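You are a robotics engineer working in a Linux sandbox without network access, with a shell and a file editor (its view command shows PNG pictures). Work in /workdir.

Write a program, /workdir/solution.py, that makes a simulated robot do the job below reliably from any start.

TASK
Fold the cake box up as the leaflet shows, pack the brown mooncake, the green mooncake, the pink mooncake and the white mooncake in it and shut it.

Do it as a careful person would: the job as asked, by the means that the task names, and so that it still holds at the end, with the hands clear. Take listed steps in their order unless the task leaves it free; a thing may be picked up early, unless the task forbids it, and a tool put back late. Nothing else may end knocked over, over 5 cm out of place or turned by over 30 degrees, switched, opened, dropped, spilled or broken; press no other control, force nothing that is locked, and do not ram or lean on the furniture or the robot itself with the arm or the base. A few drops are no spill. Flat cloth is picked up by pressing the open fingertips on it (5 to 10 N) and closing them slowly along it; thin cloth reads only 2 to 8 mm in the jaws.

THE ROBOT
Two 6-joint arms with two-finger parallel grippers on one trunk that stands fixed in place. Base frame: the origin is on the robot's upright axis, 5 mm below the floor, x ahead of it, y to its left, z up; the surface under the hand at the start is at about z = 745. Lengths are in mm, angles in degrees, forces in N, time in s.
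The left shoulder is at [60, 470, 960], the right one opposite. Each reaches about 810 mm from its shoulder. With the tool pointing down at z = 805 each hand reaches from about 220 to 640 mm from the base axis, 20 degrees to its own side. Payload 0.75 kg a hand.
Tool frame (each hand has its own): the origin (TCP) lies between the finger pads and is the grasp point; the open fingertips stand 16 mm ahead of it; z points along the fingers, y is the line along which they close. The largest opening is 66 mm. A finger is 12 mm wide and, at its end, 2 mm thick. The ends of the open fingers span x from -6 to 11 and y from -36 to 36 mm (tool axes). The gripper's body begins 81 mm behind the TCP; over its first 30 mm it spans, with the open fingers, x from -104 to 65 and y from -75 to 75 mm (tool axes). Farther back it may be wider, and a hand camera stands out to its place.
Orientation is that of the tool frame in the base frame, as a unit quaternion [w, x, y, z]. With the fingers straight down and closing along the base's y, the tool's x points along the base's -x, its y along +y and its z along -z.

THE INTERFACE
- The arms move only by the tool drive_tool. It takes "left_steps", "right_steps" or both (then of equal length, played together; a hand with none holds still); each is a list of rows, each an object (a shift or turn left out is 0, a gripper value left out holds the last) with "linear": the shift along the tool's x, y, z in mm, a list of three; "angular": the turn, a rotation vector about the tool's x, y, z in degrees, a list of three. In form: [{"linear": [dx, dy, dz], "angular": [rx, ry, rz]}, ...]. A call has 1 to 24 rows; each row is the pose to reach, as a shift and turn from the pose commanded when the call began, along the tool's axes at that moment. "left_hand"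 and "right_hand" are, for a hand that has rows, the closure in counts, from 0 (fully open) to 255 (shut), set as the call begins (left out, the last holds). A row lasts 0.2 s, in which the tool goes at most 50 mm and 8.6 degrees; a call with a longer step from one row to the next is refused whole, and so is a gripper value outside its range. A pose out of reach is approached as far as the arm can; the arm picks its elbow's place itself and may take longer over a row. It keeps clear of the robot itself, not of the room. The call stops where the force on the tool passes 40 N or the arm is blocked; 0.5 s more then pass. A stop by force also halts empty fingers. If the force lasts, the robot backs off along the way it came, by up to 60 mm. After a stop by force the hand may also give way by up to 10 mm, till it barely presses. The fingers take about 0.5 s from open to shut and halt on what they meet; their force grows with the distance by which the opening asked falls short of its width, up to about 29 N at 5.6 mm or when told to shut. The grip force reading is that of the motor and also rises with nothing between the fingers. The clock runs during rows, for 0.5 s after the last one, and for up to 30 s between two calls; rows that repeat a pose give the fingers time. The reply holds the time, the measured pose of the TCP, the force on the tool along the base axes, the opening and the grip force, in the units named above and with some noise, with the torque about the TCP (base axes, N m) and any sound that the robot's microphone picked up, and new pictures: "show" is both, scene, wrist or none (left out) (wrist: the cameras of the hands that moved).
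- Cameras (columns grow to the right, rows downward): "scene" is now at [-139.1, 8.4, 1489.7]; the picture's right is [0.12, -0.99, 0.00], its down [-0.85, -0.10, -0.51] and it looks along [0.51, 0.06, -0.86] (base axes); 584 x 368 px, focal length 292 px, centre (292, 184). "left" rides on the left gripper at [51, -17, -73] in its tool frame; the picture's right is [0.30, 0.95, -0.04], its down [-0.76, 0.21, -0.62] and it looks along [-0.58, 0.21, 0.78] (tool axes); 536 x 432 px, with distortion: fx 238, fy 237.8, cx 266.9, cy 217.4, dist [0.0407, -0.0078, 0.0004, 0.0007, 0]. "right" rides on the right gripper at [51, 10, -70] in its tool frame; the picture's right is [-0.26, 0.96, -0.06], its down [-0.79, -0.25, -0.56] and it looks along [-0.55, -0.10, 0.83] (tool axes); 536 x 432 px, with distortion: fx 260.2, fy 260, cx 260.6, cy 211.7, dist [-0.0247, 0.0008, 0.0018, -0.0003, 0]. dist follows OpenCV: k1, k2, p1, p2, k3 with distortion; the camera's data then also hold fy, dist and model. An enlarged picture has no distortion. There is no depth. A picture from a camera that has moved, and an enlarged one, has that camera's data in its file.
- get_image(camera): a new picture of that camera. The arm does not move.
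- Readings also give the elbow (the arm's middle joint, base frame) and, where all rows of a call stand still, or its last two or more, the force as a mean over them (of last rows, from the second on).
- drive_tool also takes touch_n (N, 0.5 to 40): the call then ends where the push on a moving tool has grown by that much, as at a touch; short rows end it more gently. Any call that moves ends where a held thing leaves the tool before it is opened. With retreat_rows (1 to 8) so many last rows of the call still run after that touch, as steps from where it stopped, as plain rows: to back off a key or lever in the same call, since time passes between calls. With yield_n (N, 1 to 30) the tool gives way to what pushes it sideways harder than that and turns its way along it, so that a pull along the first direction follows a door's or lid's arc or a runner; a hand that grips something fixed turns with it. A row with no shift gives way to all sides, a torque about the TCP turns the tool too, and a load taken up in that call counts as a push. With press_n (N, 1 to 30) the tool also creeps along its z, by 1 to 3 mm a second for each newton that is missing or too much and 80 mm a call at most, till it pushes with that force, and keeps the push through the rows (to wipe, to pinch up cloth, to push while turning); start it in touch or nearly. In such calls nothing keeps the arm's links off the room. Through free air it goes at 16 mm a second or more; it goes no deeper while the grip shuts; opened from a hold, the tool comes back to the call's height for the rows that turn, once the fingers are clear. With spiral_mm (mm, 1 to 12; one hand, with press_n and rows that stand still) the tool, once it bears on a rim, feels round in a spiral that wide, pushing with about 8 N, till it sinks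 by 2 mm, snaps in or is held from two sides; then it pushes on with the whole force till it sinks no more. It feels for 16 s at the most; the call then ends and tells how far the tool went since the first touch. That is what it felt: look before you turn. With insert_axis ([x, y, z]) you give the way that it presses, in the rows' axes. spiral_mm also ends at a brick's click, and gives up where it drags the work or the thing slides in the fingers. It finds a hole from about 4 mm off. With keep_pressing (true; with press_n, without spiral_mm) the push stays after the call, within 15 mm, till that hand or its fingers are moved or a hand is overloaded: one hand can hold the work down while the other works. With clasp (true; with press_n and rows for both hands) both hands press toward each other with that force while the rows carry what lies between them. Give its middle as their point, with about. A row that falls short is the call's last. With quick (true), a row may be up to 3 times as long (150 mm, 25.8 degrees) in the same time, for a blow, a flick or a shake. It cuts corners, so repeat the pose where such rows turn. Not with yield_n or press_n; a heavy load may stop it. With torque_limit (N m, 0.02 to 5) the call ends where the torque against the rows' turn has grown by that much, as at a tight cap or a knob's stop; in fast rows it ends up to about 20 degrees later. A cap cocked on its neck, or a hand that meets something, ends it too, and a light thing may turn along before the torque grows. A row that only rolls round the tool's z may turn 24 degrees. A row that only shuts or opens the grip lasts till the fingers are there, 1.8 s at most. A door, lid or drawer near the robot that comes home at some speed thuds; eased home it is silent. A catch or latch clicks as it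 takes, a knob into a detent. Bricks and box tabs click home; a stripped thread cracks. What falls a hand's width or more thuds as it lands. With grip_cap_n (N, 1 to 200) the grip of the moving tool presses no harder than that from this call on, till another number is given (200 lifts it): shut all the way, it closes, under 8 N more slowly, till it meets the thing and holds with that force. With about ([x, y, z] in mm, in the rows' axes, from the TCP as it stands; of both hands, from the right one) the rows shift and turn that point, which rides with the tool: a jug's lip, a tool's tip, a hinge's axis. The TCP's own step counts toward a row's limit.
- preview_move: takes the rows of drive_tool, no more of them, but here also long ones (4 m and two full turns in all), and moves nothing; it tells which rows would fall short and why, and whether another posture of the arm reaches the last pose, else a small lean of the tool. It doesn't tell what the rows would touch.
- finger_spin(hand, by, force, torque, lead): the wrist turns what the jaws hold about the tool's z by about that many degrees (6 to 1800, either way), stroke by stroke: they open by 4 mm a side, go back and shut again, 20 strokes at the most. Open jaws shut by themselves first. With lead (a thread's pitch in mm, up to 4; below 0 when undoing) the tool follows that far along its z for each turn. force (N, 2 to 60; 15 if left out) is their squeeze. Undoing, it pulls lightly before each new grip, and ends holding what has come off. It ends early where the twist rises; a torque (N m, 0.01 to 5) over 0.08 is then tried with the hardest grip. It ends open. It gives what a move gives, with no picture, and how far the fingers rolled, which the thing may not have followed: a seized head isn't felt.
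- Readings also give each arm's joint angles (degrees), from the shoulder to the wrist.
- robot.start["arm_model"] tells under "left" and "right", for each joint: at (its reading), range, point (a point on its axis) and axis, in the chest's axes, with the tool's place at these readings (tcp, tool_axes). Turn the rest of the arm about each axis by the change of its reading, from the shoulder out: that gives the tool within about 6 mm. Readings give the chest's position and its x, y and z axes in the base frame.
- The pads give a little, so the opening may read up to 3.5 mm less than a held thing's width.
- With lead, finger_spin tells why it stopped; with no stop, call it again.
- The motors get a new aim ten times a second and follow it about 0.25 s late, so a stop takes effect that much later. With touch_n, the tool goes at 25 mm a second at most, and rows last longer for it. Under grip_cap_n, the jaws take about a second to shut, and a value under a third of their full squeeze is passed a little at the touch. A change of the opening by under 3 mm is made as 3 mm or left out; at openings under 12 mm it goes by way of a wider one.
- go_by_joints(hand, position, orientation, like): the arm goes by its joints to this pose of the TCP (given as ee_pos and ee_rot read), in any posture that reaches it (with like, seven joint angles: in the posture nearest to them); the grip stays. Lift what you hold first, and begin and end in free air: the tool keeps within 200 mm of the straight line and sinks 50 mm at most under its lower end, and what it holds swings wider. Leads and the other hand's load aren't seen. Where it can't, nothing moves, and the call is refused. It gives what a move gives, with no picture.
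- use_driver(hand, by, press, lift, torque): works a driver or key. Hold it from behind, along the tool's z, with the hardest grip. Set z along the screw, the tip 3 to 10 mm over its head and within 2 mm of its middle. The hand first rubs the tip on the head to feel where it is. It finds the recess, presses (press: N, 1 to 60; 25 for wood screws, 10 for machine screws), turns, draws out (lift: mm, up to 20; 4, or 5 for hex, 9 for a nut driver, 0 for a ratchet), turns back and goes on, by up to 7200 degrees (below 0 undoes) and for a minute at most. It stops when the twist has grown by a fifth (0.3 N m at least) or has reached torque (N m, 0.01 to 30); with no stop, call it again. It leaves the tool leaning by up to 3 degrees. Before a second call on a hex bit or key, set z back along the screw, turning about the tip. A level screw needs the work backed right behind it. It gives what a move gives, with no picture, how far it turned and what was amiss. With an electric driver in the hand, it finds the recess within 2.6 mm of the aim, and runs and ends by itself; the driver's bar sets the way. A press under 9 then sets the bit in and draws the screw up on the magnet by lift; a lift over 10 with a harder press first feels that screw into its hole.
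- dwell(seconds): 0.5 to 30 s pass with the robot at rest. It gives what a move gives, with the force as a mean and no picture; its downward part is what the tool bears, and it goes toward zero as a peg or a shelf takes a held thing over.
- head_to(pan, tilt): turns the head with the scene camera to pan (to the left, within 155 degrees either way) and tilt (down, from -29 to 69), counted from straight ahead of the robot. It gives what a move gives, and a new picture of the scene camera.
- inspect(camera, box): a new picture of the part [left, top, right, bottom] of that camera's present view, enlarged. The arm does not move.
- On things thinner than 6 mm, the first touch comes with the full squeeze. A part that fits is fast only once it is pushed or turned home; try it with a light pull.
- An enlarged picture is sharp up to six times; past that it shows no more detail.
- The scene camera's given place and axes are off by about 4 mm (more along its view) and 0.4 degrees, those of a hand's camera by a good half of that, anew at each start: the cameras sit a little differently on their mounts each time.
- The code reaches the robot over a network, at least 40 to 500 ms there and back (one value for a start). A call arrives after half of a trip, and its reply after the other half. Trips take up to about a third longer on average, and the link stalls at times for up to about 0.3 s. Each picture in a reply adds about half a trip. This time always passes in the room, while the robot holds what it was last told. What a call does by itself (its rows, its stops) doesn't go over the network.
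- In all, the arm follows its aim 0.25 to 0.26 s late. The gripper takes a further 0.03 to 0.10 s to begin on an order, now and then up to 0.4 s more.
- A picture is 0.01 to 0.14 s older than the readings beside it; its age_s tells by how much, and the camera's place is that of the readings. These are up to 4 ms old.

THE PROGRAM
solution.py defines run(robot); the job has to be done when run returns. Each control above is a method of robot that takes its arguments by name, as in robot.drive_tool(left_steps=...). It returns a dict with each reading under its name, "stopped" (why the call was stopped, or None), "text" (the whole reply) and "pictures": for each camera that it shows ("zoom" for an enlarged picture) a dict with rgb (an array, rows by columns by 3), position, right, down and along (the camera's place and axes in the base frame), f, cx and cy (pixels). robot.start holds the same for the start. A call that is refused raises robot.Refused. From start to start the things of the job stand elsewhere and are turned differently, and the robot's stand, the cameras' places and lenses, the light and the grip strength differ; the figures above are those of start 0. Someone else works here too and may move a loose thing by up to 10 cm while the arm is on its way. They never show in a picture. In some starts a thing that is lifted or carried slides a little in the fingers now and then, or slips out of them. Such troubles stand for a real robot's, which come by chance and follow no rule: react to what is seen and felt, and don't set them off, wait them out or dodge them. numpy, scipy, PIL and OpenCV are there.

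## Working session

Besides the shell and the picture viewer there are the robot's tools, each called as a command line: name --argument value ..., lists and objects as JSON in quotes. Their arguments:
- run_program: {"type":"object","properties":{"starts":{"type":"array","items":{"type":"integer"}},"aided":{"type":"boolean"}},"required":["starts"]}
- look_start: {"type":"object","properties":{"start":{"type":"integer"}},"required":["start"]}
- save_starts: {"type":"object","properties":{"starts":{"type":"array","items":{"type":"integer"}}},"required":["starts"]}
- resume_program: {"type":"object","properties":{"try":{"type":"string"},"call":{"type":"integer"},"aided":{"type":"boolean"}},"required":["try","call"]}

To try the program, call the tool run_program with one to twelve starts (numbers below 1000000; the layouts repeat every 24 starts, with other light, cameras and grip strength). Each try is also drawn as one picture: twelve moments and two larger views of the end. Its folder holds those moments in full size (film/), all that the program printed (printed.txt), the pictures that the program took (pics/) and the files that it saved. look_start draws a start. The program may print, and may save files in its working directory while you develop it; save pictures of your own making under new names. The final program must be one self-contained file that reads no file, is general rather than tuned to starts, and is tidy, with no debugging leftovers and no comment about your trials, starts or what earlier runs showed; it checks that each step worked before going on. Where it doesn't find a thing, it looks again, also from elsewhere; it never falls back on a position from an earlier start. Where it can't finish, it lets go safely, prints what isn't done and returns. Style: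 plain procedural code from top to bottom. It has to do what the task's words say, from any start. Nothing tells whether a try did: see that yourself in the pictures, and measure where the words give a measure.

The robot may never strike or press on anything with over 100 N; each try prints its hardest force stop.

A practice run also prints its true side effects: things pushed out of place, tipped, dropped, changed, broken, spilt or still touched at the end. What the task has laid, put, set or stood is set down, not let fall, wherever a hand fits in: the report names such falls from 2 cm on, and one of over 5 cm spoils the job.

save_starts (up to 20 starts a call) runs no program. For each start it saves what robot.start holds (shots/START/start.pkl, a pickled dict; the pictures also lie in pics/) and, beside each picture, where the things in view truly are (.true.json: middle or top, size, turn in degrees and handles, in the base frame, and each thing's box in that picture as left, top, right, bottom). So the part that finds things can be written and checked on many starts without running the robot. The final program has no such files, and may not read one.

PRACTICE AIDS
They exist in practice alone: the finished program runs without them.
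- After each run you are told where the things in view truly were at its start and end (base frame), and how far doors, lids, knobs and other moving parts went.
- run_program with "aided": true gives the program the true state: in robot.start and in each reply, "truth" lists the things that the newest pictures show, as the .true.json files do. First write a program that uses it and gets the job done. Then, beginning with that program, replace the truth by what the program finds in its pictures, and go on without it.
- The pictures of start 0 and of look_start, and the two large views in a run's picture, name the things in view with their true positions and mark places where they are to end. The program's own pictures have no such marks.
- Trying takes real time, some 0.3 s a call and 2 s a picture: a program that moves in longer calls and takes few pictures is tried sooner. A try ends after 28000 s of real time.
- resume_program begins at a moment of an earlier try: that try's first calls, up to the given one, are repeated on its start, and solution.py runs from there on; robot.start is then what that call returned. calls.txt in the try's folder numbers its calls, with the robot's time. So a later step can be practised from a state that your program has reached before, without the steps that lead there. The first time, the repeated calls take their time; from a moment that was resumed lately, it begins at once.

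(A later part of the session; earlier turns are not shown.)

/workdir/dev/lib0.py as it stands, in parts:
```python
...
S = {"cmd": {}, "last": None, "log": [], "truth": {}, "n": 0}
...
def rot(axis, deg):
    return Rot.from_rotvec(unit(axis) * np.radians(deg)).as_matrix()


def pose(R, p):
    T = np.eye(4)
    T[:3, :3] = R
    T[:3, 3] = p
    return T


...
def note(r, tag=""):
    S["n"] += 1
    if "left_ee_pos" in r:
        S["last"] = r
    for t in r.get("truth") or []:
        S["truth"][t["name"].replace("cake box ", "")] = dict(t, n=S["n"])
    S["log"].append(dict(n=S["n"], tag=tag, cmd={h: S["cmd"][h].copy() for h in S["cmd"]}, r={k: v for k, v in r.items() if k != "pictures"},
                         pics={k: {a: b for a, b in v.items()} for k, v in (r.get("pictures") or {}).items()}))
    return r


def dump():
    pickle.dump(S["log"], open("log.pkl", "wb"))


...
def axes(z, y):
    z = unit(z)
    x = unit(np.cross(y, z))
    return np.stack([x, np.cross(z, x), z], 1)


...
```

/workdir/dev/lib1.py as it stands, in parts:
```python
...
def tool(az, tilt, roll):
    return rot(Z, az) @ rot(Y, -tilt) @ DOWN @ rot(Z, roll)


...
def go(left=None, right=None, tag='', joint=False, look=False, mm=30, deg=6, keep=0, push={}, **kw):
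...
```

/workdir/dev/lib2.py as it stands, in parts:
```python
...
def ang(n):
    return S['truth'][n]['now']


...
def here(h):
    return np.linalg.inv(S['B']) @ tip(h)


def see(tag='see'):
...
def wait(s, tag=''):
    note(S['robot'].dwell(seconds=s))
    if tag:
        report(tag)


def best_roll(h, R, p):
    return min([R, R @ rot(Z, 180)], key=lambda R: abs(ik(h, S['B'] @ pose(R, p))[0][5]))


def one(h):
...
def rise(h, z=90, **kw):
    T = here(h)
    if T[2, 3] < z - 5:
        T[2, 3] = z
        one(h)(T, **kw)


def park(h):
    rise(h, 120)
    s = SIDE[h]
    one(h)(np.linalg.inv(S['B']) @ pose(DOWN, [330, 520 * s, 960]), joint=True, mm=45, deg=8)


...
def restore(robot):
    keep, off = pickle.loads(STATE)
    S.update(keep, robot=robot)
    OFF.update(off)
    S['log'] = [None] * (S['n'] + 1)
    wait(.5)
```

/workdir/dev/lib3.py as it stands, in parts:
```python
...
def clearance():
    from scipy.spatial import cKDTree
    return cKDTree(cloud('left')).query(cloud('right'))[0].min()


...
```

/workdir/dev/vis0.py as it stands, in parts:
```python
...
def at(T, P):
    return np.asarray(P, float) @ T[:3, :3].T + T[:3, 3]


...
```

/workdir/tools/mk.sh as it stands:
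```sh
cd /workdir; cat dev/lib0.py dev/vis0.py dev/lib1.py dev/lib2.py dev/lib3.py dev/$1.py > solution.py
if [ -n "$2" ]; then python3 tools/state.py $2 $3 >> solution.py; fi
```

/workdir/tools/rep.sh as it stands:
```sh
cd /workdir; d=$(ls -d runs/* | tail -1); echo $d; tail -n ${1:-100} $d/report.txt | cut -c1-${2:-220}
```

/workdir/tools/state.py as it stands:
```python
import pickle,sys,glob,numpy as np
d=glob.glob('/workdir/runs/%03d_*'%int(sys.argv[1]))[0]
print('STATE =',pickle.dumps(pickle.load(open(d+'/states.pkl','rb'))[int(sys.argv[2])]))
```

View /tmp/a.png

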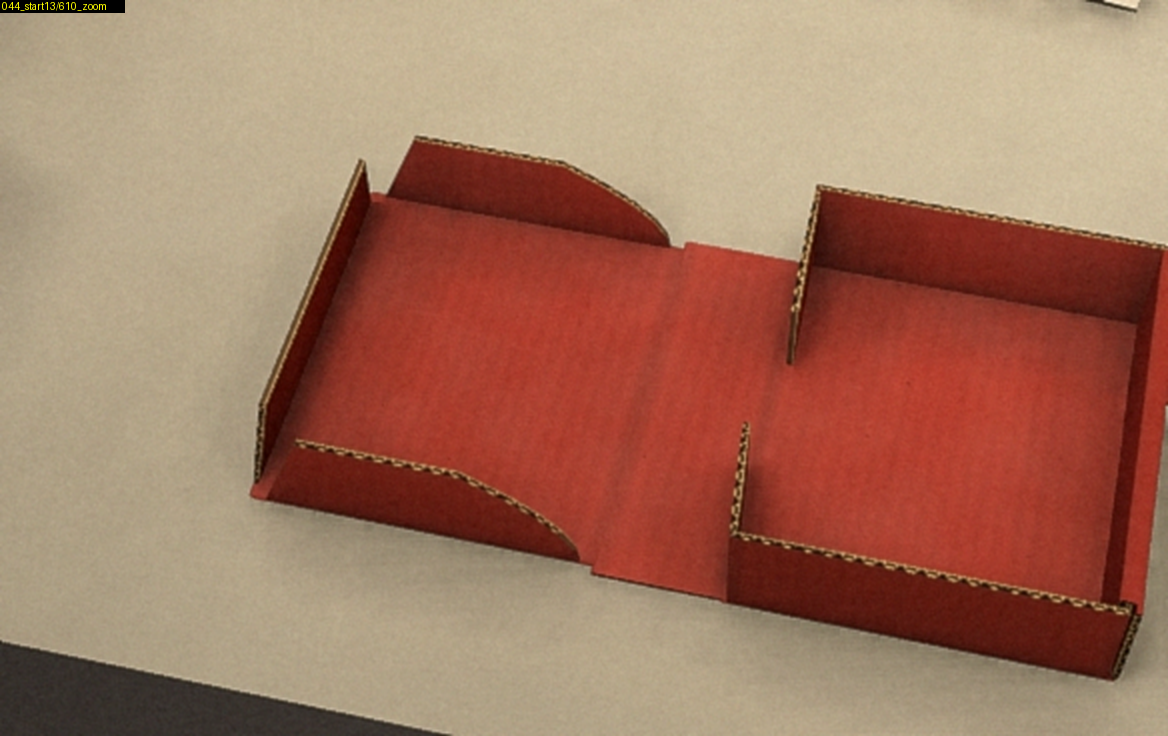

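```bash
cd /workdir && cat >> dev/lib3.py <<'E'


def brace():
    h = 'right'
    G = one(h)
    p = np.array([30, -78., 50])
    R = rot(-X, -45) @ best_roll(h, axes(-Z, -Y), p)
    G(pose(R, p + [0, -25, 50]), joint=True, g=7, mm=45, deg=8, grip_cap_n=200)
    G([pose(R, p + [0, -15, -4]), pose(R, p + [0, -1, -4])], mm=10, tag='touch', look=True)
    G([pose(R, p + [0, 2, 2])], mm=2, tag='over', look=True)
    G([pose(R, p + [0, 2, -2])], mm=2, tag='brace', push=8, look=True)


def lidpose(b, l):
    return pose(rot(X, b), [0, 76.6, -1.5]) @ pose(rot(X, l), [0, 50.9, 0])


def lid1():
    h = 'left'
    G = one(h)
    R0 = best_roll(h, axes(-Z, Y), [0, 270, 20])
    Q = lambda t, up=0: lidpose(.57 * t, .43 * t) @ pose(rot(X, 7) @ R0, [0, 141.5, 18 + up])
    G(Q(0, 60), joint=True, g=24, mm=45, deg=8)
    G(Q(0), mm=15)
    G(g=0, grip_cap_n=15, hold=2, tag='grip')
    for t in (20, 40, 60):
        G([Q(u) for u in np.linspace(t - 20, t, 4)[1:]], tag=f't{t} {clearance():.0f}', look=True)
    wait(5, 'held')
    G([Q(u) for u in np.linspace(60, 22, 6)[1:]], tag='back', look=True)
    G(g=24, hold=2)
    G(Q(22, 50))
    see()


def lid2():
    h = 'left'
    G = one(h)
    R = tool(-75, 55, 0)
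    b, l = ang('back wall'), ang('lid')
    Q = lambda b, l, r, d=0: pose(R, at(lidpose(b, l), [-10, r, -3 - d]))
    G([pose(R, [-10, 300, 150])], joint=True, g=0, mm=45, deg=8)
    G([Q(b, l, 165, 30), Q(b, l, 125, 22)], mm=15, tag='under', look=True)
    for b, l, r, d in ((25, 15, 125, 12), (38, 24, 115, 4), (55, 35, 105, 0), (75, 48, 100, 0), (87, 60, 100, 0), (87, 70, 100, 0), (87, 75, 100, 0), (88, 80, 100, 0), (90, 85, 100, 0), (91, 90, 100, 0)):
        G(Q(b, l, r, d), mm=8, tag=f'{b},{l} {clearance():.0f}', look=True)
    G(Q(b, l, r, d), push=8, tag='press', look=True)
    wait(8, 'held')
    rise(h)
    see()
E
cat > dev/e19.py <<'E'

def run(robot):
    restore(robot)
    S['eye']=[0,80,50];S['wide']=240
    brace()
    lid1()
    lid2()
    park('left');park('right')
    see()
    dump()
E
sh tools/mk.sh e19 044 548
```

```text
(no output)
```

resume_program --try "044_start13" --call 548 --aided true

```text
start 13: the program crashed; ended at 924 s after 16 calls; force stops 0; side effects: cake box front is still touched; cake box flap is still touched; picture: runs/045_start13/film.png
truly, at the start (base frame, mm): cake box middle [433.0, 76.0, 742.0], turned 20.0 degrees; brown mooncake middle [263.0, -230.0, 755.0], turned 6.0 degrees; cake box inside top [433.0, 77.0, 744.0], turned 20.0 degrees; green mooncake middle [437.0, -328.0, 755.0], turned -60.0 degrees; pink mooncake middle [557.0, -183.0, 755.0], turned 54.0 degrees; white mooncake middle [360.0, -149.0, 755.0], turned 117.0 degrees; cake box left side middle [328.0, 37.0, 742.0], turned to -0.0 degrees (shut 90.0, open 0.0); cake box left back ear middle [293.0, 133.0, 742.0], turned to 0.0 degrees (shut 90.0, open 0.0); cake box left front ear middle [363.0, -59.0, 742.0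], turned to -0.0 degrees (shut 90.0, open 0.0); cake box back wall middle [398.0, 172.0, 742.0], turned to -0.0 degrees (shut 90.0, open 0.0); cake box left lid wing middle [269.0, 231.0, 742.0], turned to 0.0 degrees (shut 90.0, open 0.0); cake box front wall middle [468.0, -21.0, 742.0], turned to -0.0 degrees (shut 90.0, open 0.0); cake box wall top middle [478.0, -48.0, 742.0], turned to -0.0 degrees (shut 90.0, open 0.0); cake box lid middle [365.0, 263.0, 742.0], turned to 0.0 degrees (shut 90.0, open 0.0); cake box inner wall middle [488.0, -74.0, 742.0], turned to -0.0 degrees (shut 90.0, open 0.0); cake box right side middle [539.0, 114.0, 742.0], turned to -0.0 degrees (shut 90.0, open 0.0)
truly, at the end (base frame, mm): cake box middle [389.0, 9.0, 742.0], turned 0.0 degrees; brown mooncake middle [263.0, -230.0, 755.0], turned 6.0 degrees; cake box inside top [389.0, 10.0, 744.0], turned 0.0 degrees; green mooncake middle [437.0, -328.0, 755.0], turned -60.0 degrees; white mooncake middle [350.0, -209.0, 755.0], turned 126.0 degrees; cake box lid flap middle [390.0, 190.0, 899.0], turned to 98.9 degrees (shut 90.0, open 0.0); cake box wall top middle [388.0, -64.0, 794.0], turned to 81.5 degrees (shut 90.0, open 0.0); cake box front wall middle [388.0, -68.0, 768.0], turned to 90.2 degrees (shut 90.0, open 0.0); cake box inner wall middle [388.0, -61.0, 769.0], turned to 97.6 degrees (shut 90.0, open 0.0); cake box lid middle [390.0, 168.0, 831.0], turned to 18.9 degrees (shut 90.0, open 0.0); cake box left front ear middle [330.0, -64.0, 768.0], turned to 90.1 degrees (shut 90.0, open 0.0); cake box right lid wing middle [472.0, 153.0, 845.0], turned to 89.5 degrees (shut 90.0, open 0.0); cake box left lid wing middle [308.0, 154.0, 845.0], turned to 92.3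 degrees (shut 90.0, open 0.0); cake box right side middle [476.0, 8.0, 768.0], turned to 88.8 degrees (shut 90.0, open 0.0); cake box left side middle [302.0, 9.0, 768.0], turned to 88.9 degrees (shut 90.0, open 0.0); cake box back wall middle [389.0, 106.0, 757.0], turned to 36.0 degrees (shut 90.0, open 0.0)
truly, parts that move: cake box left side turns from 90 (shut) to 0 (open) degrees: -0 at the start, -0 to 88.9 on the way, 88.9 at the end; cake box left back ear turns from 90 (shut) to 0 (open) degrees: 0 at the start, 0 to 84 on the way, 84 at the end; cake box left front ear turns from 90 (shut) to 0 (open) degrees: -0 at the start, -0 to 90.4 on the way, 90.1 at the end; cake box back wall turns from 90 (shut) to 0 (open) degrees: -0 at the start, -0.1 to 36 on the way, 36 at the end; cake box left lid wing turns from 90 (shut) to 0 (open) degrees: 0 at the start, 0 to 154.8 on the way, 92.3 at the end; cake box front wall turns from 90 (shut) to 0 (open) degrees: -0 at the start, -0 to 90.5 on the way, 90.2 at the end; cake box wall top turns from 90 (shut) to 0 (open) degrees: -0 at the start, -0 to 81.6 on the way, 81.5 at the end; cake box lid turns from 90 (shut) to 0 (open) degrees: 0 at the start, 0 to 18.9 on the way, 18.9 at the end
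  LIMIT left [ 56.1  63.9  36.1 -44.9 133.1  40.9] 591.6086753022339
STOPPED 564 t60 158 left hand out of reach, approached as far as the arm can: row 5 (row 5: joint 5 at its end (1 is at the shoulder); short by 3.0 mm and 1.0 degrees)
Traceback (most recent call last):
  File "solution.py", line 889, in run
    lid1()
    ~~~~^^
  File "solution.py", line 862, in lid1
    G([Q(u) for u in np.linspace(t - 20, t, 4)[1:]], tag=f't{t} {clearance():.0f}', look=True)
    ~^^^^^^^^^^^^^^^^^^^^^^^^^^^^^^^^^^^^^^^^^^^^^^^^^^^^^^^^^^^^^^^^^^^^^^^^^^^^^^^^^^^^^^^^^
  File "solution.py", line 508, in G
    return go(**{h: T}, **kw)
  File "solution.py", line 424, in go
    raise RuntimeError('stopped')
RuntimeError: stopped
```

```bash
cd /workdir && sh tools/rep.sh 100 260 | sed -E 's/LF.*RF[0-9]+\??//;s/FW.*IW[0-9]+\??//'
```

```text
runs/045_start13
552 touch    LS89 RS89  LB84 RB92  LW92? RW90? FL97? | box -0,3,-2 y0 t0 | r 30.1,-79.7,44.3 e 0.1,-0.7,-1.7 g7/0 F -0.4,-0.5,-1.7
554 over     LS89 RS89  LB84 RB92  LW92? RW90? FL97? | box -0,3,-2 y0 t0 | r 30.8,-76.8,51.8 e 0.8,-0.8,-0.2 g7/0 F -0.3,-0.5,-1.6
556 brace    LS89 RS89  LB84 RB92  LW92? RW90? FL97? | box 1,4,-2 y0 t0 | r 30.7,-77.6,45.0 e 0.7,-1.6,-3.0 g9/2 F 1.5,1.6,4.9
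559 grip     LS89 RS89  LB84? RB92?  LW92 RW90 FL99 | box 1,4,-2 y0 t0 | l 0.7,272.1,15.8 e 0.7,3.1,-0.7 g2/14 F -0.0,1.0,1.2
561 t20 266  LS89 RS89  LB84? RB92?  LID10 LW92 RW90 FL98 | box 1,4,-2 y0 t0 | l 1.5,256.5,73.3 e 1.5,3.2,-0.6 g2/13 F -0.0,1.8,-2.5
563 t40 228  LS89 RS89  LB84? RB92?  LID15 LW92 RW90 FL98 | box 1,4,-2 y0 t0 | l 2.3,225.0,121.8 e 2.3,4.6,-1.1 g2/14 F -0.1,2.5,-4.3
```

```bash
cd /workdir && python3 - <<'E'
s=open('dev/lib3.py').read()
s=s.replace("R = rot(-X, -45) @ best_roll(h, axes(-Z, -Y), p)","R = rot(-X, -55) @ best_roll(h, axes(-Z, -Y), p)").replace("joint=True, g=7,","joint=True, g=11,")
s=s.replace("[0, -15, -4]), pose(R, p + [0, -1, -4])","[0, -15, 2]), pose(R, p + [0, -1, 2])").replace("p + [0, 2, 2]","p + [0, 5, 2]").replace("p + [0, 2, -2]","p + [0, 5, -3]")
s=s.replace("lidpose(.57 * t, .43 * t) @ pose(rot(X, 7) @ R0, [0, 141.5, 18 + up])","lidpose(.62 * t, .38 * t) @ pose(rot(X, 7 - t / 4) @ R0, [0, 143, 18 + up])")
open('dev/lib3.py','w').write(s)
E
sh tools/mk.sh e19 044 548
```

```text
(no output)
```

resume_program --try "044_start13" --call 548 --aided true

```text
start 13: the program crashed; ended at 941 s after 25 calls; force stops 1, the hardest at 44 N; side effects: cake box roll is still touched; picture: runs/046_start13/film.png
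truly, at the start (base frame, mm): cake box middle [433.0, 76.0, 742.0], turned 20.0 degrees; brown mooncake middle [263.0, -230.0, 755.0], turned 6.0 degrees; cake box inside top [433.0, 77.0, 744.0], turned 20.0 degrees; green mooncake middle [437.0, -328.0, 755.0], turned -60.0 degrees; pink mooncake middle [557.0, -183.0, 755.0], turned 54.0 degrees; white mooncake middle [360.0, -149.0, 755.0], turned 117.0 degrees; cake box left side middle [328.0, 37.0, 742.0], turned to -0.0 degrees (shut 90.0, open 0.0); cake box left back ear middle [293.0, 133.0, 742.0], turned to 0.0 degrees (shut 90.0, open 0.0); cake box left front ear middle [363.0, -59.0, 742.0], turned to -0.0 degrees (shut 90.0, open 0.0); cake box back wall middle [398.0, 172.0, 742.0], turned to -0.0 degrees (shut 90.0, open 0.0); cake box left lid wing middle [269.0, 231.0, 742.0], turned to 0.0 degrees (shut 90.0, open 0.0); cake box front wall middle [468.0, -21.0, 742.0], turned to -0.0 degrees (shut 90.0, open 0.0); cake box wall top middle [478.0, -48.0, 742.0], turned to -0.0 degrees (shut 90.0, open 0.0); cake box lid middle [365.0, 263.0, 742.0], turned to 0.0 degrees (shut 90.0, open 0.0); cake box inner wall middle [488.0, -74.0, 742.0], turned to -0.0 degrees (shut 90.0, open 0.0); cake box right side middle [539.0, 114.0, 742.0], turned to -0.0 degrees (shut 90.0, open 0.0)
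truly, at the end (base frame, mm): cake box middle [389.0, 6.0, 742.0], turned -1.0 degrees; brown mooncake middle [263.0, -230.0, 755.0], turned 6.0 degrees; cake box inside top [389.0, 8.0, 744.0], turned -1.0 degrees; green mooncake middle [437.0, -328.0, 755.0], turned -60.0 degrees; pink mooncake middle [557.0, -183.0, 755.0], turned 54.0 degrees; white mooncake middle [350.0, -209.0, 755.0], turned 126.0 degrees; cake box wall top middle [388.0, -67.0, 794.0], turned to 81.5 degrees (shut 90.0, open 0.0); cake box front wall middle [388.0, -70.0, 768.0], turned to 90.3 degrees (shut 90.0, open 0.0); cake box inner wall middle [388.0, -63.0, 769.0], turned to 97.6 degrees (shut 90.0, open 0.0); cake box lid flap middle [392.0, 256.0, 829.0], turned to 89.7 degrees (shut 90.0, open 0.0); cake box right side middle [476.0, 5.0, 768.0], turned to 88.9 degrees (shut 90.0, open 0.0); cake box lid middle [391.0, 198.0, 781.0], turned to 10.8 degrees (shut 90.0, open 0.0); cake box left lid wing middle [310.0, 195.0, 801.0], turned to 92.3 degrees (shut 90.0, open 0.0); cake box right lid wing middle [473.0, 193.0, 801.0], turned to 89.5 degrees (shut 90.0, open 0.0); cake box left side middle [302.0, 7.0, 768.0], turned to 88.9 degrees (shut 90.0, open 0.0); cake box right back ear middle [448.0, 78.0, 768.0], turned to 91.7 degrees (shut 90.0, open 0.0)
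truly, parts that move: cake box left side turns from 90 (shut) to 0 (open) degrees: -0 at the start, -0 to 88.9 on the way, 88.9 at the end; cake box left back ear turns from 90 (shut) to 0 (open) degrees: 0 at the start, 0 to 84 on the way, 84 at the end; cake box left front ear turns from 90 (shut) to 0 (open) degrees: -0 at the start, -0 to -0 on the way, -0 at the end; cake box back wall turns from 90 (shut) to 0 (open) degrees: -0 at the start, -0.1 to -0 on the way, 0 at the end; cake box left lid wing turns from 90 (shut) to 0 (open) degrees: 0 at the start, 0 to 92.3 on the way, 92.3 at the end; cake box front wall turns from 90 (shut) to 0 (open) degrees: -0 at the start, -0 to 90.5 on the way, 90.3 at the end; cake box wall top turns from 90 (shut) to 0 (open) degrees: -0 at the start, -0 to 81.5 on the way, 81.5 at the end; cake box lid turns from 90 (shut) to 0 (open) degrees: 0 at the start, 0 to 27.7 on the way, 10.8 at the end
STOPPED 573 under stopped in row 14 (left hand): the force on the tool passed its limit at 44 N (the readings are from after the stop)
Traceback (most recent call last):
  File "solution.py", line 890, in run
    lid2()
    ~~~~^^
  File "solution.py", line 877, in lid2
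    G([Q(b, l, 165, 30), Q(b, l, 125, 22)], mm=15, tag='under', look=True)
    ~^^^^^^^^^^^^^^^^^^^^^^^^^^^^^^^^^^^^^^^^^^^^^^^^^^^^^^^^^^^^^^^^^^^^^
  File "solution.py", line 508, in G
    return go(**{h: T}, **kw)
  File "solution.py", line 424, in go
    raise RuntimeError('stopped')
RuntimeError: stopped
```

```bash
cd /workdir && sh tools/rep.sh 100 260 | sed -E 's/(LF|RF|FW|WT|IW|LS|RS)[0-9]+\?? //g'
```

```text
runs/046_start13
552 touch    LB84 RB92 LW92? RW90 FL97? | box -0,-0,-2 y0 t0 | r 29.5,-79.0,50.3 e -0.5,-0.0,-1.7 g11/0 F -0.4,-0.5,-0.4
554 over     LB84 RB92 LW92? RW90 FL97? | box -0,1,-2 y0 t0 | r 31.3,-74.5,51.0 e 1.3,-1.5,-1.0 g11/0 F -2.2,-2.8,-1.4
556 brace    LB84 RB92 LW92? RW90 FL97? | box -0,1,-2 y0 t0 | r 31.8,-74.6,45.5 e 1.8,-1.6,-1.5 g13/5 F 1.2,1.2,3.7
559 grip     LB84? RB92 LW92 RW90 FL96 | box 1,1,-2 y0 t0 | l -0.3,270.2,15.0 e -0.3,-0.3,-1.5 g2/14 F -0.0,0.0,-0.3
561 t20 262  LB84? RB92 LID9 LW92 RW90 FL92 | box 1,1,-2 y0 t0 | l -0.8,255.3,74.4 e -0.8,0.8,-0.8 g2/14 F -0.7,0.8,-2.3
563 t40 236  LB84? RB92 LID16 LW92 RW90 FL88 | box 1,2,-2 y-1 t0 | l 1.2,223.6,125.2 e 1.2,2.8,-0.3 g2/14 F -0.4,1.9,-3.0
565 t60 201  LB84? RB92 LID28 LW92 RW90 FL82 | box 2,2,-2 y-1 t0 | l 2.3,177.0,161.7 e 2.3,3.9,-0.4 g2/14 F -1.0,3.0,-5.8
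566 held     LB84? RB92 LID28 LW92 RW90 FL82 | box 2,2,-2 y-1 t0 | l 2.4,176.5,162.1 e 2.4,3.4,0.0 g2/14 F -0.4,2.2,-3.5
568 back     LB84? RB92 LID11 LW92 RW90 FL90 | box 2,2,-2 y-1 t0 | l 2.6,253.2,82.4 e 2.6,1.3,1.6 g2/14 F 0.1,-0.1,1.9
571 see      LB84? RB92 LID11 LW92 RW90 FL90 | box 2,2,-2 y-1 t0 | l -0.1,233.2,128.6 e -0.1,-0.0,1.5 g24/0 F 0.2,0.2,-2.1
```

```bash
cd /workdir && python3 - <<'E'
s=open('dev/lib3.py').read()
s=s.replace("pose(rot(X, 7 - t / 4) @ R0, [0, 143, 18 + up])","pose(rot(X, 9) @ R0, [0, 140.5, 18 + up])").replace("for t in (20, 40, 60):","for t in (16, 32, 48):").replace("np.linspace(t - 20, t, 4)","np.linspace(t - 16, t, 4)").replace("np.linspace(60, 22, 6)","np.linspace(48, 17, 6)").replace("G(Q(22, 50))","G(Q(17, 50))")
s=s.replace("Q(b, l, 165, 30), Q(b, l, 125, 22)","Q(b, l, 165, 22), Q(b, l, 128, 12)").replace("R = tool(-75, 55, 0)","R = tool(-75, 50, 0)")
open('dev/lib3.py','w').write(s)
s=open('dev/lib0.py').read()
s=s.replace('''    S["log"].append(''','''    T = S["truth"]
    if "lid" in T and T["lid"]["n"] == S["n"] and T["back wall"]["n"] != S["n"]:
        T["back wall"]["now"] = np.degrees(np.arctan2(T["lid"]["pivot"][2] - T["cake box"]["centre"][2], np.linalg.norm(np.subtract(T["lid"]["pivot"], T["cake box"]["centre"])[:2]) - 76.6))
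    S["log"].append(''')
open('dev/lib0.py','w').write(s)
E
sh tools/mk.sh e19 044 548
```

```text
(no output)
```

resume_program --try "044_start13" --call 548 --aided true

```text
start 13: the program ran to its end; ended at 980 s after 56 calls; force stops 0; side effects: none; picture: runs/047_start13/film.png
truly, at the start (base frame, mm): cake box middle [433.0, 76.0, 742.0], turned 20.0 degrees; brown mooncake middle [263.0, -230.0, 755.0], turned 6.0 degrees; cake box inside top [433.0, 77.0, 744.0], turned 20.0 degrees; green mooncake middle [437.0, -328.0, 755.0], turned -60.0 degrees; pink mooncake middle [557.0, -183.0, 755.0], turned 54.0 degrees; white mooncake middle [360.0, -149.0, 755.0], turned 117.0 degrees; cake box left side middle [328.0, 37.0, 742.0], turned to -0.0 degrees (shut 90.0, open 0.0); cake box left back ear middle [293.0, 133.0, 742.0], turned to 0.0 degrees (shut 90.0, open 0.0); cake box left front ear middle [363.0, -59.0, 742.0], turned to -0.0 degrees (shut 90.0, open 0.0); cake box back wall middle [398.0, 172.0, 742.0], turned to -0.0 degrees (shut 90.0, open 0.0); cake box left lid wing middle [269.0, 231.0, 742.0], turned to 0.0 degrees (shut 90.0, open 0.0); cake box front wall middle [468.0, -21.0, 742.0], turned to -0.0 degrees (shut 90.0, open 0.0); cake box wall top middle [478.0, -48.0, 742.0], turned to -0.0 degrees (shut 90.0, open 0.0); cake box lid middle [365.0, 263.0, 742.0], turned to 0.0 degrees (shut 90.0, open 0.0); cake box inner wall middle [488.0, -74.0, 742.0], turned to -0.0 degrees (shut 90.0, open 0.0); cake box right side middle [539.0, 114.0, 742.0], turned to -0.0 degrees (shut 90.0, open 0.0)
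truly, at the end (base frame, mm): cake box middle [396.0, -5.0, 742.0], turned 0.0 degrees; brown mooncake middle [263.0, -230.0, 755.0], turned 6.0 degrees; cake box inside top [396.0, -4.0, 744.0], turned 0.0 degrees; green mooncake middle [437.0, -328.0, 755.0], turned -60.0 degrees; pink mooncake middle [557.0, -183.0, 755.0], turned 54.0 degrees; white mooncake middle [350.0, -209.0, 755.0], turned 126.0 degrees
truly, parts that move: cake box left side turns from 90 (shut) to 0 (open) degrees: -0 at the start, -0 to 90.2 on the way, 90.2 at the end; cake box left back ear turns from 90 (shut) to 0 (open) degrees: 0 at the start, 0 to 92.1 on the way, 92.1 at the end; cake box left front ear turns from 90 (shut) to 0 (open) degrees: -0 at the start, -0 to -0 on the way, -0 at the end; cake box back wall turns from 90 (shut) to 0 (open) degrees: -0 at the start, -0.1 to 91.3 on the way, 52.3 at the end; cake box left lid wing turns from 90 (shut) to 0 (open) degrees: 0 at the start, 0 to 92.3 on the way, 92.3 at the end; cake box front wall turns from 90 (shut) to 0 (open) degrees: -0 at the start, -0 to 90.5 on the way, 89.5 at the end; cake box wall top turns from 90 (shut) to 0 (open) degrees: -0 at the start, -0 to 94 on the way, 92.6 at the end; cake box lid turns from 90 (shut) to 0 (open) degrees: 0 at the start, 0 to 92.5 on the way, 55.8 at the end
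```

```bash
cd /workdir && sh tools/rep.sh 18 260 | sed -E 's/(LF|RF|FW|WT|IW|LS|RS)[0-9]+\?? //g'
```

```text
runs/047_start13
566 held     LB84? RB92? BW31 LID16 LW92 RW90 FL100 | box 1,2,-2 y-1 t0 | l 1.7,204.2,139.5 e 1.7,2.8,-0.7 g2/14 F -0.5,2.0,-3.8
568 back     LB84? RB92? BW12 LID4 LW92 RW90 FL99 | box 1,2,-2 y0 t0 | l 2.0,257.6,66.4 e 2.0,1.9,0.3 g2/15 F 0.1,-0.1,0.4
571 see      LB84? RB92 BW11? LID4 LW92 RW90 FL97 | box 1,2,-2 y0 t0 | l -0.6,240.8,115.4 e -0.6,-0.3,1.4 g24/0 F -0.1,0.1,-0.5
574 under    LB84? RB92 BW11? LID4 LW92 RW90 FL97 | box 1,-1,-2 y-1 t0 | l -7.2,263.0,24.7 e 2.8,9.0,-2.6 g0/3 F -7.0,8.4,4.3
576 25,15 339 LB84? RB92 BW26? LID13 LW92 RW90 FL97 | box 2,0,-2 y-1 t0 | l -4.5,233.2,89.2 e 5.5,5.1,0.4 g0/3 F 2.4,0.7,0.5
578 38,24 309 LB84? RB92? BW44 LID16 LW92 RW90 FL97 | box 2,0,-2 y-1 t0 | l -8.5,179.3,126.8 e 1.5,2.5,-1.3 g0/3 F 1.1,-0.3,-1.1
580 55,35 265 LB88 RB92? BW69 LID15 LW92 RW90 FL97 | box 2,0,-2 y-1 t0 | l -7.6,110.8,143.0 e 2.4,2.0,-2.2 g0/3 F 1.6,-1.3,-1.5
582 75,48 208 LB90 RB92? BW90 LID25 LW92 RW90 FL97 | box 2,0,-2 y-1 t0 | l -3.6,41.1,131.1 e 6.4,3.3,-2.1 g0/3 F 0.1,1.6,-0.9
584 87,60 141 LB90 RB92? BW90 LID56 LW92 RW90 FL97 | box 2,0,-2 y-1 t0 | l -4.9,1.8,104.3 e 5.1,4.7,-2.0 g0/3 F -1.0,3.1,-0.8
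586 87,70 96 LB90? RB92? BW90 LID67 LW92 RW90 FL97 | box 2,0,-2 y-1 t0 | l -5.9,-8.8,90.1 e 4.1,2.8,-1.1 g0/3 F 3.2,-3.4,-1.9
588 87,75 82 LB90? RB92? BW90 LID72 LW92 RW90 FL97 | box 2,0,-2 y-1 t0 | l -6.1,-13.1,83.1 e 3.9,1.8,0.0 g0/3 F -3.2,5.7,-0.5
590 88,80 75 LB90? RB92? BW91 LID72 LW92 RW90 FL97 | box 3,-2,-2 y-1 t0 | l -3.7,-16.3,83.3 e 6.3,2.6,10.2 g0/3 F -5.1,9.6,4.4
592 90,85 74 LB90? RB92? BW91 LID72 LW92 RW90 FL98 | box 7,-7,-2 y0 t0 | l 1.6,-22.6,83.3 e 11.6,0.1,22.2 g0/3 F -4.3,9.4,7.1
594 91,90 73 LB90? RB92? BW91 LID72 LW92 RW90 FL99 | box 9,-10,-2 y0 t0 | l 5.0,-27.4,83.2 e 15.0,-3.1,32.6 g0/3 F -0.0,3.5,8.4
596 press    LB90? RB92? BW91 LID72 LW92 RW90 FL99 | box 9,-10,-2 y0 t0 | l 5.1,-27.6,82.8 e 15.1,-3.2,32.2 g0/3 F 2.8,-0.8,12.7
597 held     LB92 RB92? BW90 LID92 LW92 RW90 FL100 | box 9,-10,-2 y0 t0 | l -9.4,-24.9,51.6 e 0.6,-0.6,1.0 g0/3 F 4.5,-6.6,-0.1
599 see      LB92? RB92? BW86 LID75 LW92 RW90 FL97 | box 9,-10,-2 y0 t0 | l -8.5,-23.5,88.5 e 1.0,1.4,-1.5 g0/3 F 2.4,-3.6,-0.3
604 see      LB92? RB92? BW52? LID56? LW92? RW89? FL97? | box -1,-1,-2 y0 t0
```

```bash
cd /workdir && python3 - <<'E'
s=open('dev/lib3.py').read()
s=s[:s.index("def lid1():")]+'''def flappose(b, l, f):
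    return lidpose(b, l) @ pose(rot(X, f), [0, 143.5, 0])


def lid1():
    h = 'left'
    G = one(h)
    f = ang('lid flap')
    R0 = best_roll(h, axes(-Z, Y), [0, 270, 20])
    Q = lambda t, up=0: flappose(.62 * t, .38 * t, f) @ pose(rot(X, -88) @ R0, [0, 22 + up, 0])
    G(Q(0, 50), joint=True, g=20, mm=45, deg=8)
    G(Q(0), mm=15)
    G(g=0, grip_cap_n=15, hold=2, tag='grip')
    for t in (25, 50, 75):
        G([Q(u) for u in np.linspace(t - 25, t, 5)[1:]], tag=f't{t} {clearance():.0f}', look=True)
    wait(4, 'held')
    G([Q(u) for u in np.linspace(75, 33, 6)[1:]], tag='back', look=True)
    G(g=24, hold=2, grip_cap_n=200)
    G(Q(33, 50))
    see()


def lid2():
    h = 'left'
    G = one(h)
    R = tool(-75, 50, 0)
    b, l = ang('back wall'), ang('lid')
    Q = lambda b, l, r, d=0: pose(R, at(lidpose(b, l), [-20, r, -1.5 - d]))
    G([pose(R, [-20, 290, 190])], joint=True, g=0, mm=45, deg=8)
    G([Q(b, l, 175, 30), Q(b, l, 125, 25)], mm=15, tag='under', look=True)
    for b, l, r, d in ((38, 15, 115, 12), (55, 18, 100, 4), (75, 22, 85, 3), (89, 30, 80, 3), (89, 45, 80, 3), (89, 60, 80, 2)):
        G(Q(b, l, r, d), mm=8, tag=f'{b},{l} {clearance():.0f}', look=True)
    T = here('right')
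    one('right')([pose(T[:3, :3], T[:3, 3] + [0, -5, 8]), pose(T[:3, :3], T[:3, 3] + [0, -60, 40])], mm=10)
    see()


def lid3():
    G, L = one('right'), one('left')
    b, l, f = ang('back wall'), ang('lid'), ang('lid flap')
    Q = lambda b, l, f, d=0, tilt=45: pose(tool(75, tilt, 0), at(flappose(b, l, f), [20, 24, -3 - d]))
    G(Q(b, l, f, 30, 40) + pose(np.zeros((3, 3)), [0, -50, 0]) - np.diag([0, 0, 0, 1]), joint=True, g=0, mm=45, deg=8)
    G([Q(b, l, f, 20, 40), Q(b, l + 2, f + 10, 0, 40)], mm=8, tag=f'on {clearance():.0f}', look=True)
    R = tool(-75, 45, 0)
    T = here('left')
    L([pose(R, T[:3, 3] + [0, 12, 20]), pose(R, [10, 100, 90]), pose(R, [20, 95, 40])], mm=20)
    L(pose(R, [20, 84, 40]), mm=4, tag='behind', look=True)
    for b, l, f in ((88, 63, 75), (87, 64, 85), (86, 65, 95), (86, 66, 105), (86, 68, 112), (86, 72, 112), (86, 76, 112), (86, 78, 110)):
        G(Q(b, l, f, 1, 50), mm=4, tag=f'{b},{l},{f}', look=True)
    T = here('right')
    G(pose(T[:3, :3], T[:3, 3] + [0, -25, 5]), mm=4, tag='off', look=True)
    G([pose(T[:3, :3], [20, -90, 110]), pose(tool(75, 25, 0), [20, -50, 110])], tag='above', look=True)
    G(pose(tool(75, 25, 0), [20, -50, 53]), mm=6, tag='down', look=True)
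    G(pose(tool(75, 25, 0), [20, -50, 53]), push=10, tag='press', look=True)
    wait(8, 'held')
    rise('right')
    see()
'''
open('dev/lib3.py','w').write(s)
E
sed -i 's/    lid2()/    lid2()\n    lid3()/' dev/e19.py; sed -i "s/park('left');park('right')/one('left')(pose(here('left')[:3,:3],[0,130,100]));park('left');park('right');see();wait(30)/" dev/e19.py; sh tools/mk.sh e19 044 525
```

```text
(no output)
```

resume_program --try "044_start13" --call 525 --aided true

```text
start 13: the program ran to its end; ended at 998 s after 81 calls; force stops 0; side effects: none; picture: runs/048_start13/film.png
truly, at the start (base frame, mm): cake box middle [433.0, 76.0, 742.0], turned 20.0 degrees; brown mooncake middle [263.0, -230.0, 755.0], turned 6.0 degrees; cake box inside top [433.0, 77.0, 744.0], turned 20.0 degrees; green mooncake middle [437.0, -328.0, 755.0], turned -60.0 degrees; pink mooncake middle [557.0, -183.0, 755.0], turned 54.0 degrees; white mooncake middle [360.0, -149.0, 755.0], turned 117.0 degrees; cake box left side middle [328.0, 37.0, 742.0], turned to -0.0 degrees (shut 90.0, open 0.0); cake box left back ear middle [293.0, 133.0, 742.0], turned to 0.0 degrees (shut 90.0, open 0.0); cake box left front ear middle [363.0, -59.0, 742.0], turned to -0.0 degrees (shut 90.0, open 0.0); cake box back wall middle [398.0, 172.0, 742.0], turned to -0.0 degrees (shut 90.0, open 0.0); cake box left lid wing middle [269.0, 231.0, 742.0], turned to 0.0 degrees (shut 90.0, open 0.0); cake box front wall middle [468.0, -21.0, 742.0], turned to -0.0 degrees (shut 90.0, open 0.0); cake box wall top middle [478.0, -48.0, 742.0], turned to -0.0 degrees (shut 90.0, open 0.0); cake box lid middle [365.0, 263.0, 742.0], turned to 0.0 degrees (shut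 90.0, open 0.0); cake box inner wall middle [488.0, -74.0, 742.0], turned to -0.0 degrees (shut 90.0, open 0.0); cake box right side middle [539.0, 114.0, 742.0], turned to -0.0 degrees (shut 90.0, open 0.0)
truly, at the end (base frame, mm): cake box middle [389.0, -24.0, 742.0], turned -2.0 degrees; brown mooncake middle [263.0, -230.0, 755.0], turned 6.0 degrees; cake box inside top [389.0, -22.0, 744.0], turned -2.0 degrees; green mooncake middle [437.0, -328.0, 755.0], turned -60.0 degrees; pink mooncake middle [557.0, -183.0, 755.0], turned 54.0 degrees; white mooncake middle [350.0, -209.0, 755.0], turned 126.0 degrees; cake box lid flap middle [393.0, 89.0, 937.0], turned to 55.2 degrees (shut 90.0, open 0.0); cake box lid middle [393.0, 95.0, 852.0], turned to 34.0 degrees (shut 90.0, open 0.0)
truly, parts that move: cake box left side turns from 90 (shut) to 0 (open) degrees: -0 at the start, -0 to 88.9 on the way, 88.9 at the end; cake box left back ear turns from 90 (shut) to 0 (open) degrees: 0 at the start, 0 to 90.1 on the way, 88 at the end; cake box left front ear turns from 90 (shut) to 0 (open) degrees: -0 at the start, -0 to 90.6 on the way, 89.6 at the end; cake box back wall turns from 90 (shut) to 0 (open) degrees: -0 at the start, -0.1 to 90.5 on the way, 48.9 at the end; cake box left lid wing turns from 90 (shut) to 0 (open) degrees: 0 at the start, 0 to 154.8 on the way, 92.3 at the end; cake box front wall turns from 90 (shut) to 0 (open) degrees: -0 at the start, -0 to 90.5 on the way, 89.5 at the end; cake box wall top turns from 90 (shut) to 0 (open) degrees: -0 at the start, -0 to 81.6 on the way, 81.5 at the end; cake box lid turns from 90 (shut) to 0 (open) degrees: 0 at the start, 0 to 64.3 on the way, 34 at the end
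```

```bash
cd /workdir && sh tools/rep.sh 38 260 | sed -E 's/(LF|RF|FW|WT|IW|LS|RS|LB|RB|LW|RW)[0-9]+\?? //g'
```

```text
runs/048_start13
529 touch    FL54 | box 0,-0,-2 y0 t0 | r 28.5,-79.7,51.5 e -1.5,-0.7,-0.5 g11/0 F -0.2,-0.2,-1.2
531 over     FL54 | box 0,1,-2 y0 t0 | r 30.4,-74.2,50.1 e 0.4,-1.2,-1.9 g11/0 F 0.8,0.9,-1.7
533 brace    FL54 | box 0,1,-2 y0 t0 | r 30.6,-74.4,45.7 e 0.6,-1.4,-1.3 g13/5 F 1.5,1.7,4.5
536 grip     FL56 | box 0,1,-2 y0 t0 | l 1.1,285.2,17.2 e 1.1,1.2,1.0 g2/14 F -2.8,1.7,-2.8
538 t25 358  BW15? LID11 FL56 | box 0,1,-1 y0 t0 | l 1.2,261.0,95.9 e 1.2,1.0,1.6 g2/14 F -1.2,1.6,2.5
540 t50 313  BW33? LID15 FL58 | box 0,1,-2 y0 t0 | l 1.1,209.3,155.8 e 1.1,2.1,-0.2 g2/15 F 0.4,0.6,-1.6
542 t75 231  BW57? LID15 FL61 | box 1,2,-2 y0 t0 | l 1.2,138.4,192.7 e 1.2,3.4,1.5 g2/14 F -0.5,1.9,-3.9
543 held     BW57? LID15 FL61 | box 1,2,-2 y0 t0 | l 1.3,138.2,192.9 e 1.3,3.2,1.7 g2/14 F -0.2,1.3,-1.5
545 back     BW28? LID2 FL60 | box 1,2,-2 y-1 t0 | l 3.2,248.2,116.5 e 3.2,2.3,0.1 g2/14 F -0.9,0.8,2.9
548 see      BW24? FL55 | box 1,2,-2 y-1 t0 | l -0.7,249.1,165.6 e -0.7,0.3,-0.7 g24/0 F 0.3,-0.0,-1.9
551 under    BW24? FL55 | box -0,0,-2 y-1 t0 | l -20.7,248.5,44.9 e -0.7,0.7,-2.0 g0/17 F 1.8,-1.2,-1.1
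553 38,15 325 BW45? LID5 FL55 | box -0,0,-2 y-1 t0 | l -19.2,197.8,113.0 e 0.8,1.1,-0.5 g0/17 F 0.1,0.0,-0.6
555 55,18 281 BW59 LID9 FL55 | box -0,0,-1 y-1 t0 | l -18.9,143.9,130.6 e 1.1,3.6,-3.6 g0/17 F 1.3,-0.2,0.4
557 75,22 235 BW82 LID9 FL55 | box -0,0,-2 y-1 t0 | l -19.3,86.7,131.1 e 0.7,2.8,-1.5 g0/17 F -1.5,2.4,-0.3
559 89,30 184 BW90 LID24 FL55 | box -0,0,-1 y-1 t0 | l -16.5,47.0,119.0 e 3.5,4.3,-2.6 g0/16 F -0.4,1.6,-3.0
561 89,45 144 BW90 LID40 FL55 | box -0,0,-2 y-1 t0 | l -16.5,29.2,107.3 e 3.5,4.0,-2.8 g0/17 F -2.1,4.1,-1.3
563 89,60 124 BW90 LID58 FL55 | box -0,0,-2 y-1 t0 | l -16.4,14.9,91.5 e 3.6,4.2,-2.1 g0/17 F -0.6,2.2,0.2
565 see      BW90 LID56 FL55 | box -1,-5,-2 y-1 t0 | r 31.5,-135.8,85.1 e 2.0,-0.2,-0.7 g11/0 F 0.9,0.9,-0.8
568 on 156   BW90 LID59 FL63 | box 0,0,-2 y-1 t0 | r 20.1,-71.8,109.4 e 0.1,-3.4,-3.1 g0/18 F 0.2,-0.5,-5.1
571 behind   BW90 LID59 FL64 | box 0,0,-2 y-1 t0 | l 20.4,84.9,38.1 e 0.4,0.9,-1.9 g0/17 F 0.4,-0.4,-0.7
573 88,63,75 BW90 LID60 FL68 | box 2,3,-2 y1 t0 | r 23.3,-68.8,103.8 e 3.3,-2.2,-0.6 g0/18 F -5.2,-6.1,-6.1
575 87,64,85 BW90 LID61 FL73 | box 1,3,-2 y0 t0 | r 22.5,-67.4,100.8 e 2.5,-4.4,-0.5 g0/18 F -3.7,-5.9,-0.7
577 86,65,95 BW90 LID60 FL81 | box 2,3,-2 y1 t0 | r 24.1,-62.7,98.5 e 4.1,-4.0,-0.1 g0/18 F -2.0,-3.7,-1.8
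579 86,66,105 BW90 LID62 FL91 | box 3,3,-2 y1 t0 | r 26.1,-60.0,93.5 e 6.1,-4.1,-0.7 g0/18 F -3.7,-6.5,-1.0
581 86,68,112 BW89 LID64 FL92 | box 4,3,-2 y2 t0 | r 27.0,-60.2,88.6 e 7.0,-5.7,0.1 g0/18 F 2.5,0.7,-2.2
583 86,72,112 BW53 LID34 FL92? | box 5,-27,-2 y-2 t0 | r 19.7,-58.2,77.1 e -0.3,-1.3,-2.0 g0/18 F -2.4,-3.0,-3.1
585 86,76,112 BW53 LID34 FL92? | box 5,-27,-2 y-2 t0 | r 21.1,-60.3,69.2 e 1.1,-1.6,-0.2 g0/18 F -2.9,-3.5,-3.6
587 86,78,110 BW53 LID34 FL92? | box 5,-27,-2 y-2 t0 | r 21.3,-60.9,64.3 e 1.3,-0.8,-0.3 g0/18 F -0.7,-0.6,-4.3
589 off      BW53 LID34 FL92? | box 5,-27,-2 y-2 t0 | r 23.9,-86.6,68.5 e 2.6,-0.7,-0.8 g0/18 F 5.5,6.1,-3.2
591 above    BW52 LID34 FL92? | box 5,-27,-2 y-2 t0 | r 17.4,-51.1,109.3 e -2.6,-1.1,-0.7 g0/18 F 1.8,2.4,-3.2
593 down     BW52 LID34 FL92? | box 5,-27,-2 y-2 t0 | r 19.0,-50.6,52.5 e -1.0,-0.6,-0.5 g0/18 F 0.6,0.8,1.4
595 press    BW52 LID34 FL92? | box 5,-27,-2 y-2 t0 | r 12.3,-58.5,36.5 e -7.7,-8.5,-16.5 g0/18 F 0.7,1.0,-1.0
596 held     BW52 LID34 FL92? | box 5,-27,-2 y-2 t0 | r 12.2,-58.6,36.3 e -7.8,-8.6,-16.7 g0/18 F 0.8,1.1,-1.0
598 see      BW52 LID34 FL92? | box 5,-27,-2 y-2 t0 | r 12.0,-61.3,87.4 e -0.2,-2.8,-2.6 g0/18 F 1.4,1.8,-3.7
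604 see      BW49? LID34 FL55 | box -0,-1,-2 y-2 t0
606 see      BW49? LID34 FL55 | box -0,0,-2 y-2 t0
```

```bash
cd /workdir && python3 - <<'E'
s=open('dev/lib3.py').read()
s=s[:s.index("def lid3():")]+'''def lid3():
    h = 'right'
    G, L = one('right'), one('left')
    b, l, f = ang('back wall'), ang('lid'), ang('lid flap')
    R0 = best_roll(h, axes(-Z, -Y), [20, -70, 50])

    def Q(b, l, f, d=0, rho=None):
        A, C = at(lidpose(b, l), [20, 122, -2]), at(flappose(b, l, f), [20, 23, -1.5])
        g = np.linalg.norm(A - C)
        M = rot(X, np.degrees(np.arctan2(A[2] - C[2], A[1] - C[1])) if rho is None else rho)
        return pose(M @ R0, A - M @ Y * g / 2 + d * Z), g
    T, g = Q(b, l, f, 30)
    G(pose(T[:3, :3], T[:3, 3] - 60 * Y), joint=True, g=g, mm=45, deg=8)
    G([T, Q(b, l + 2, f + 5)[0]], mm=8, tag=f'on {clearance():.0f}', look=True, push=2)
    R = tool(-75, 45, 0)
    T = here('left')
    L([pose(R, T[:3, 3] + [0, 25, 10]), pose(R, [10, 100, 80]), pose(R, [20, 95, 40])], mm=20)
    L(pose(R, [20, 83, 40]), mm=4, tag='behind', look=True)
    see()
    for b, l, f in ((89, 63, 75), (88, 64, 90), (88, 66, 106), (88, 70, 108), (88, 74, 108), (88, 78, 106)):
        T, g = Q(b, l, f)
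        F = (f - 55) / 8
        go(left=pose(R, [20, 83, 40]), right=T, rgap=g, push={'right': F * Y - 2 * Z, 'left': -F * Y}, mm=4, deg=4, tag=f'{b},{l},{f}', look=True)
    G([Q(b, l, f, 0, r)[0] for r in (30, 15, 0)], push=3, deg=5, tag='off', look=True)
    G(Q(90, 90, f, 0, -5)[0], mm=5, push=5, tag='down', look=True)
    G(Q(90, 90, f, 0, -5)[0], push=10, tag='press', look=True)
    wait(8, 'held')
    rise('right')
    see()
'''
open('dev/lib3.py','w').write(s)
E
grep -v 'lid1\|lid2\|brace' dev/e19.py > dev/e20.py; sh tools/mk.sh e20 048 565
```

```text
(no output)
```

resume_program --try "048_start13" --call 565 --aided true

```text
start 13: the program crashed; ended at 959 s after 29 calls; force stops 1, the hardest at 40 N; side effects: cake box lid is still touched; cake box flap is still touched; picture: runs/049_start13/film.png
truly, at the start (base frame, mm): cake box middle [433.0, 76.0, 742.0], turned 20.0 degrees; brown mooncake middle [263.0, -230.0, 755.0], turned 6.0 degrees; cake box inside top [433.0, 77.0, 744.0], turned 20.0 degrees; green mooncake middle [437.0, -328.0, 755.0], turned -60.0 degrees; pink mooncake middle [557.0, -183.0, 755.0], turned 54.0 degrees; white mooncake middle [360.0, -149.0, 755.0], turned 117.0 degrees; cake box left side middle [328.0, 37.0, 742.0], turned to -0.0 degrees (shut 90.0, open 0.0); cake box left back ear middle [293.0, 133.0, 742.0], turned to 0.0 degrees (shut 90.0, open 0.0); cake box left front ear middle [363.0, -59.0, 742.0], turned to -0.0 degrees (shut 90.0, open 0.0); cake box back wall middle [398.0, 172.0, 742.0], turned to -0.0 degrees (shut 90.0, open 0.0); cake box left lid wing middle [269.0, 231.0, 742.0], turned to 0.0 degrees (shut 90.0, open 0.0); cake box front wall middle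 [468.0, -21.0, 742.0], turned to -0.0 degrees (shut 90.0, open 0.0); cake box wall top middle [478.0, -48.0, 742.0], turned to -0.0 degrees (shut 90.0, open 0.0); cake box lid middle [365.0, 263.0, 742.0], turned to 0.0 degrees (shut 90.0, open 0.0); cake box inner wall middle [488.0, -74.0, 742.0], turned to -0.0 degrees (shut 90.0, open 0.0); cake box right side middle [539.0, 114.0, 742.0], turned to -0.0 degrees (shut 90.0, open 0.0)
truly, at the end (base frame, mm): cake box middle [380.0, -39.0, 742.0], turned 1.0 degrees; brown mooncake middle [263.0, -230.0, 755.0], turned 6.0 degrees; green mooncake middle [437.0, -328.0, 755.0], turned -60.0 degrees; pink mooncake middle [557.0, -183.0, 755.0], turned 54.0 degrees; white mooncake middle [350.0, -209.0, 755.0], turned 126.0 degrees; cake box lid flap middle [380.0, -33.0, 884.0], turned to 152.8 degrees (shut 90.0, open 0.0); cake box lid middle [379.0, 7.0, 848.0], turned to 52.4 degrees (shut 90.0, open 0.0); cake box back wall middle [379.0, 44.0, 767.0], turned to 75.2 degrees (shut 90.0, open 0.0); cake box right lid wing middle [462.0, -9.0, 839.0], turned to 89.5 degrees (shut 90.0, open 0.0); cake box left lid wing middle [298.0, -11.0, 839.0], turned to 91.5 degrees (shut 90.0, open 0.0); cake box right side middle [467.0, -38.0, 768.0], turned to 88.9 degrees (shut 90.0, open 0.0); cake box wall top middle [381.0, -112.0, 794.0], turned to 81.5 degrees (shut 90.0, open 0.0); cake box inner wall middle [381.0, -109.0, 769.0], turned to 97.6 degrees (shut 90.0, open 0.0); cake box front wall middle [381.0, -116.0, 768.0], turned to 89.5 degrees (shut 90.0, open 0.0); cake box left side middle [293.0, -40.0, 768.0], turned to 88.9 degrees (shut 90.0, open 0.0); leaflet middle [782.0, 149.0, 873.0], turned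 -98.0 degrees
truly, parts that move: cake box left side turns from 90 (shut) to 0 (open) degrees: -0 at the start, -0 to 88.9 on the way, 88.9 at the end; cake box left back ear turns from 90 (shut) to 0 (open) degrees: 0 at the start, 0 to 90.1 on the way, 88.5 at the end; cake box left front ear turns from 90 (shut) to 0 (open) degrees: -0 at the start, -0 to -0 on the way, -0 at the end; cake box back wall turns from 90 (shut) to 0 (open) degrees: -0 at the start, -0 to 90.5 on the way, 75.2 at the end; cake box left lid wing turns from 90 (shut) to 0 (open) degrees: 0 at the start, 0 to 92.3 on the way, 91.5 at the end; cake box front wall turns from 90 (shut) to 0 (open) degrees: -0 at the start, -0 to 89.5 on the way, 89.5 at the end; cake box wall top turns from 90 (shut) to 0 (open) degrees: -0 at the start, -0 to 81.5 on the way, 81.5 at the end; cake box lid turns from 90 (shut) to 0 (open) degrees: 0 at the start, 0 to 68.2 on the way, 52.4 at the end
STOPPED 594  stopped in row 2 (right hand): the force on the tool passed its limit at 40 N (the readings are from after the stop)
Traceback (most recent call last):
  File "solution.py", line 927, in run
    one('left')(pose(here('left')[:3,:3],[0,130,100]));park('left');park('right');see();wait(30)
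    ~~~~~~~~~~~^^^^^^^^^^^^^^^^^^^^^^^^^^^^^^^^^^^^^^^
  File "solution.py", line 511, in G
    return go(**{h: T}, **kw)
  File "solution.py", line 427, in go
    raise RuntimeError('stopped')
RuntimeError: stopped
```

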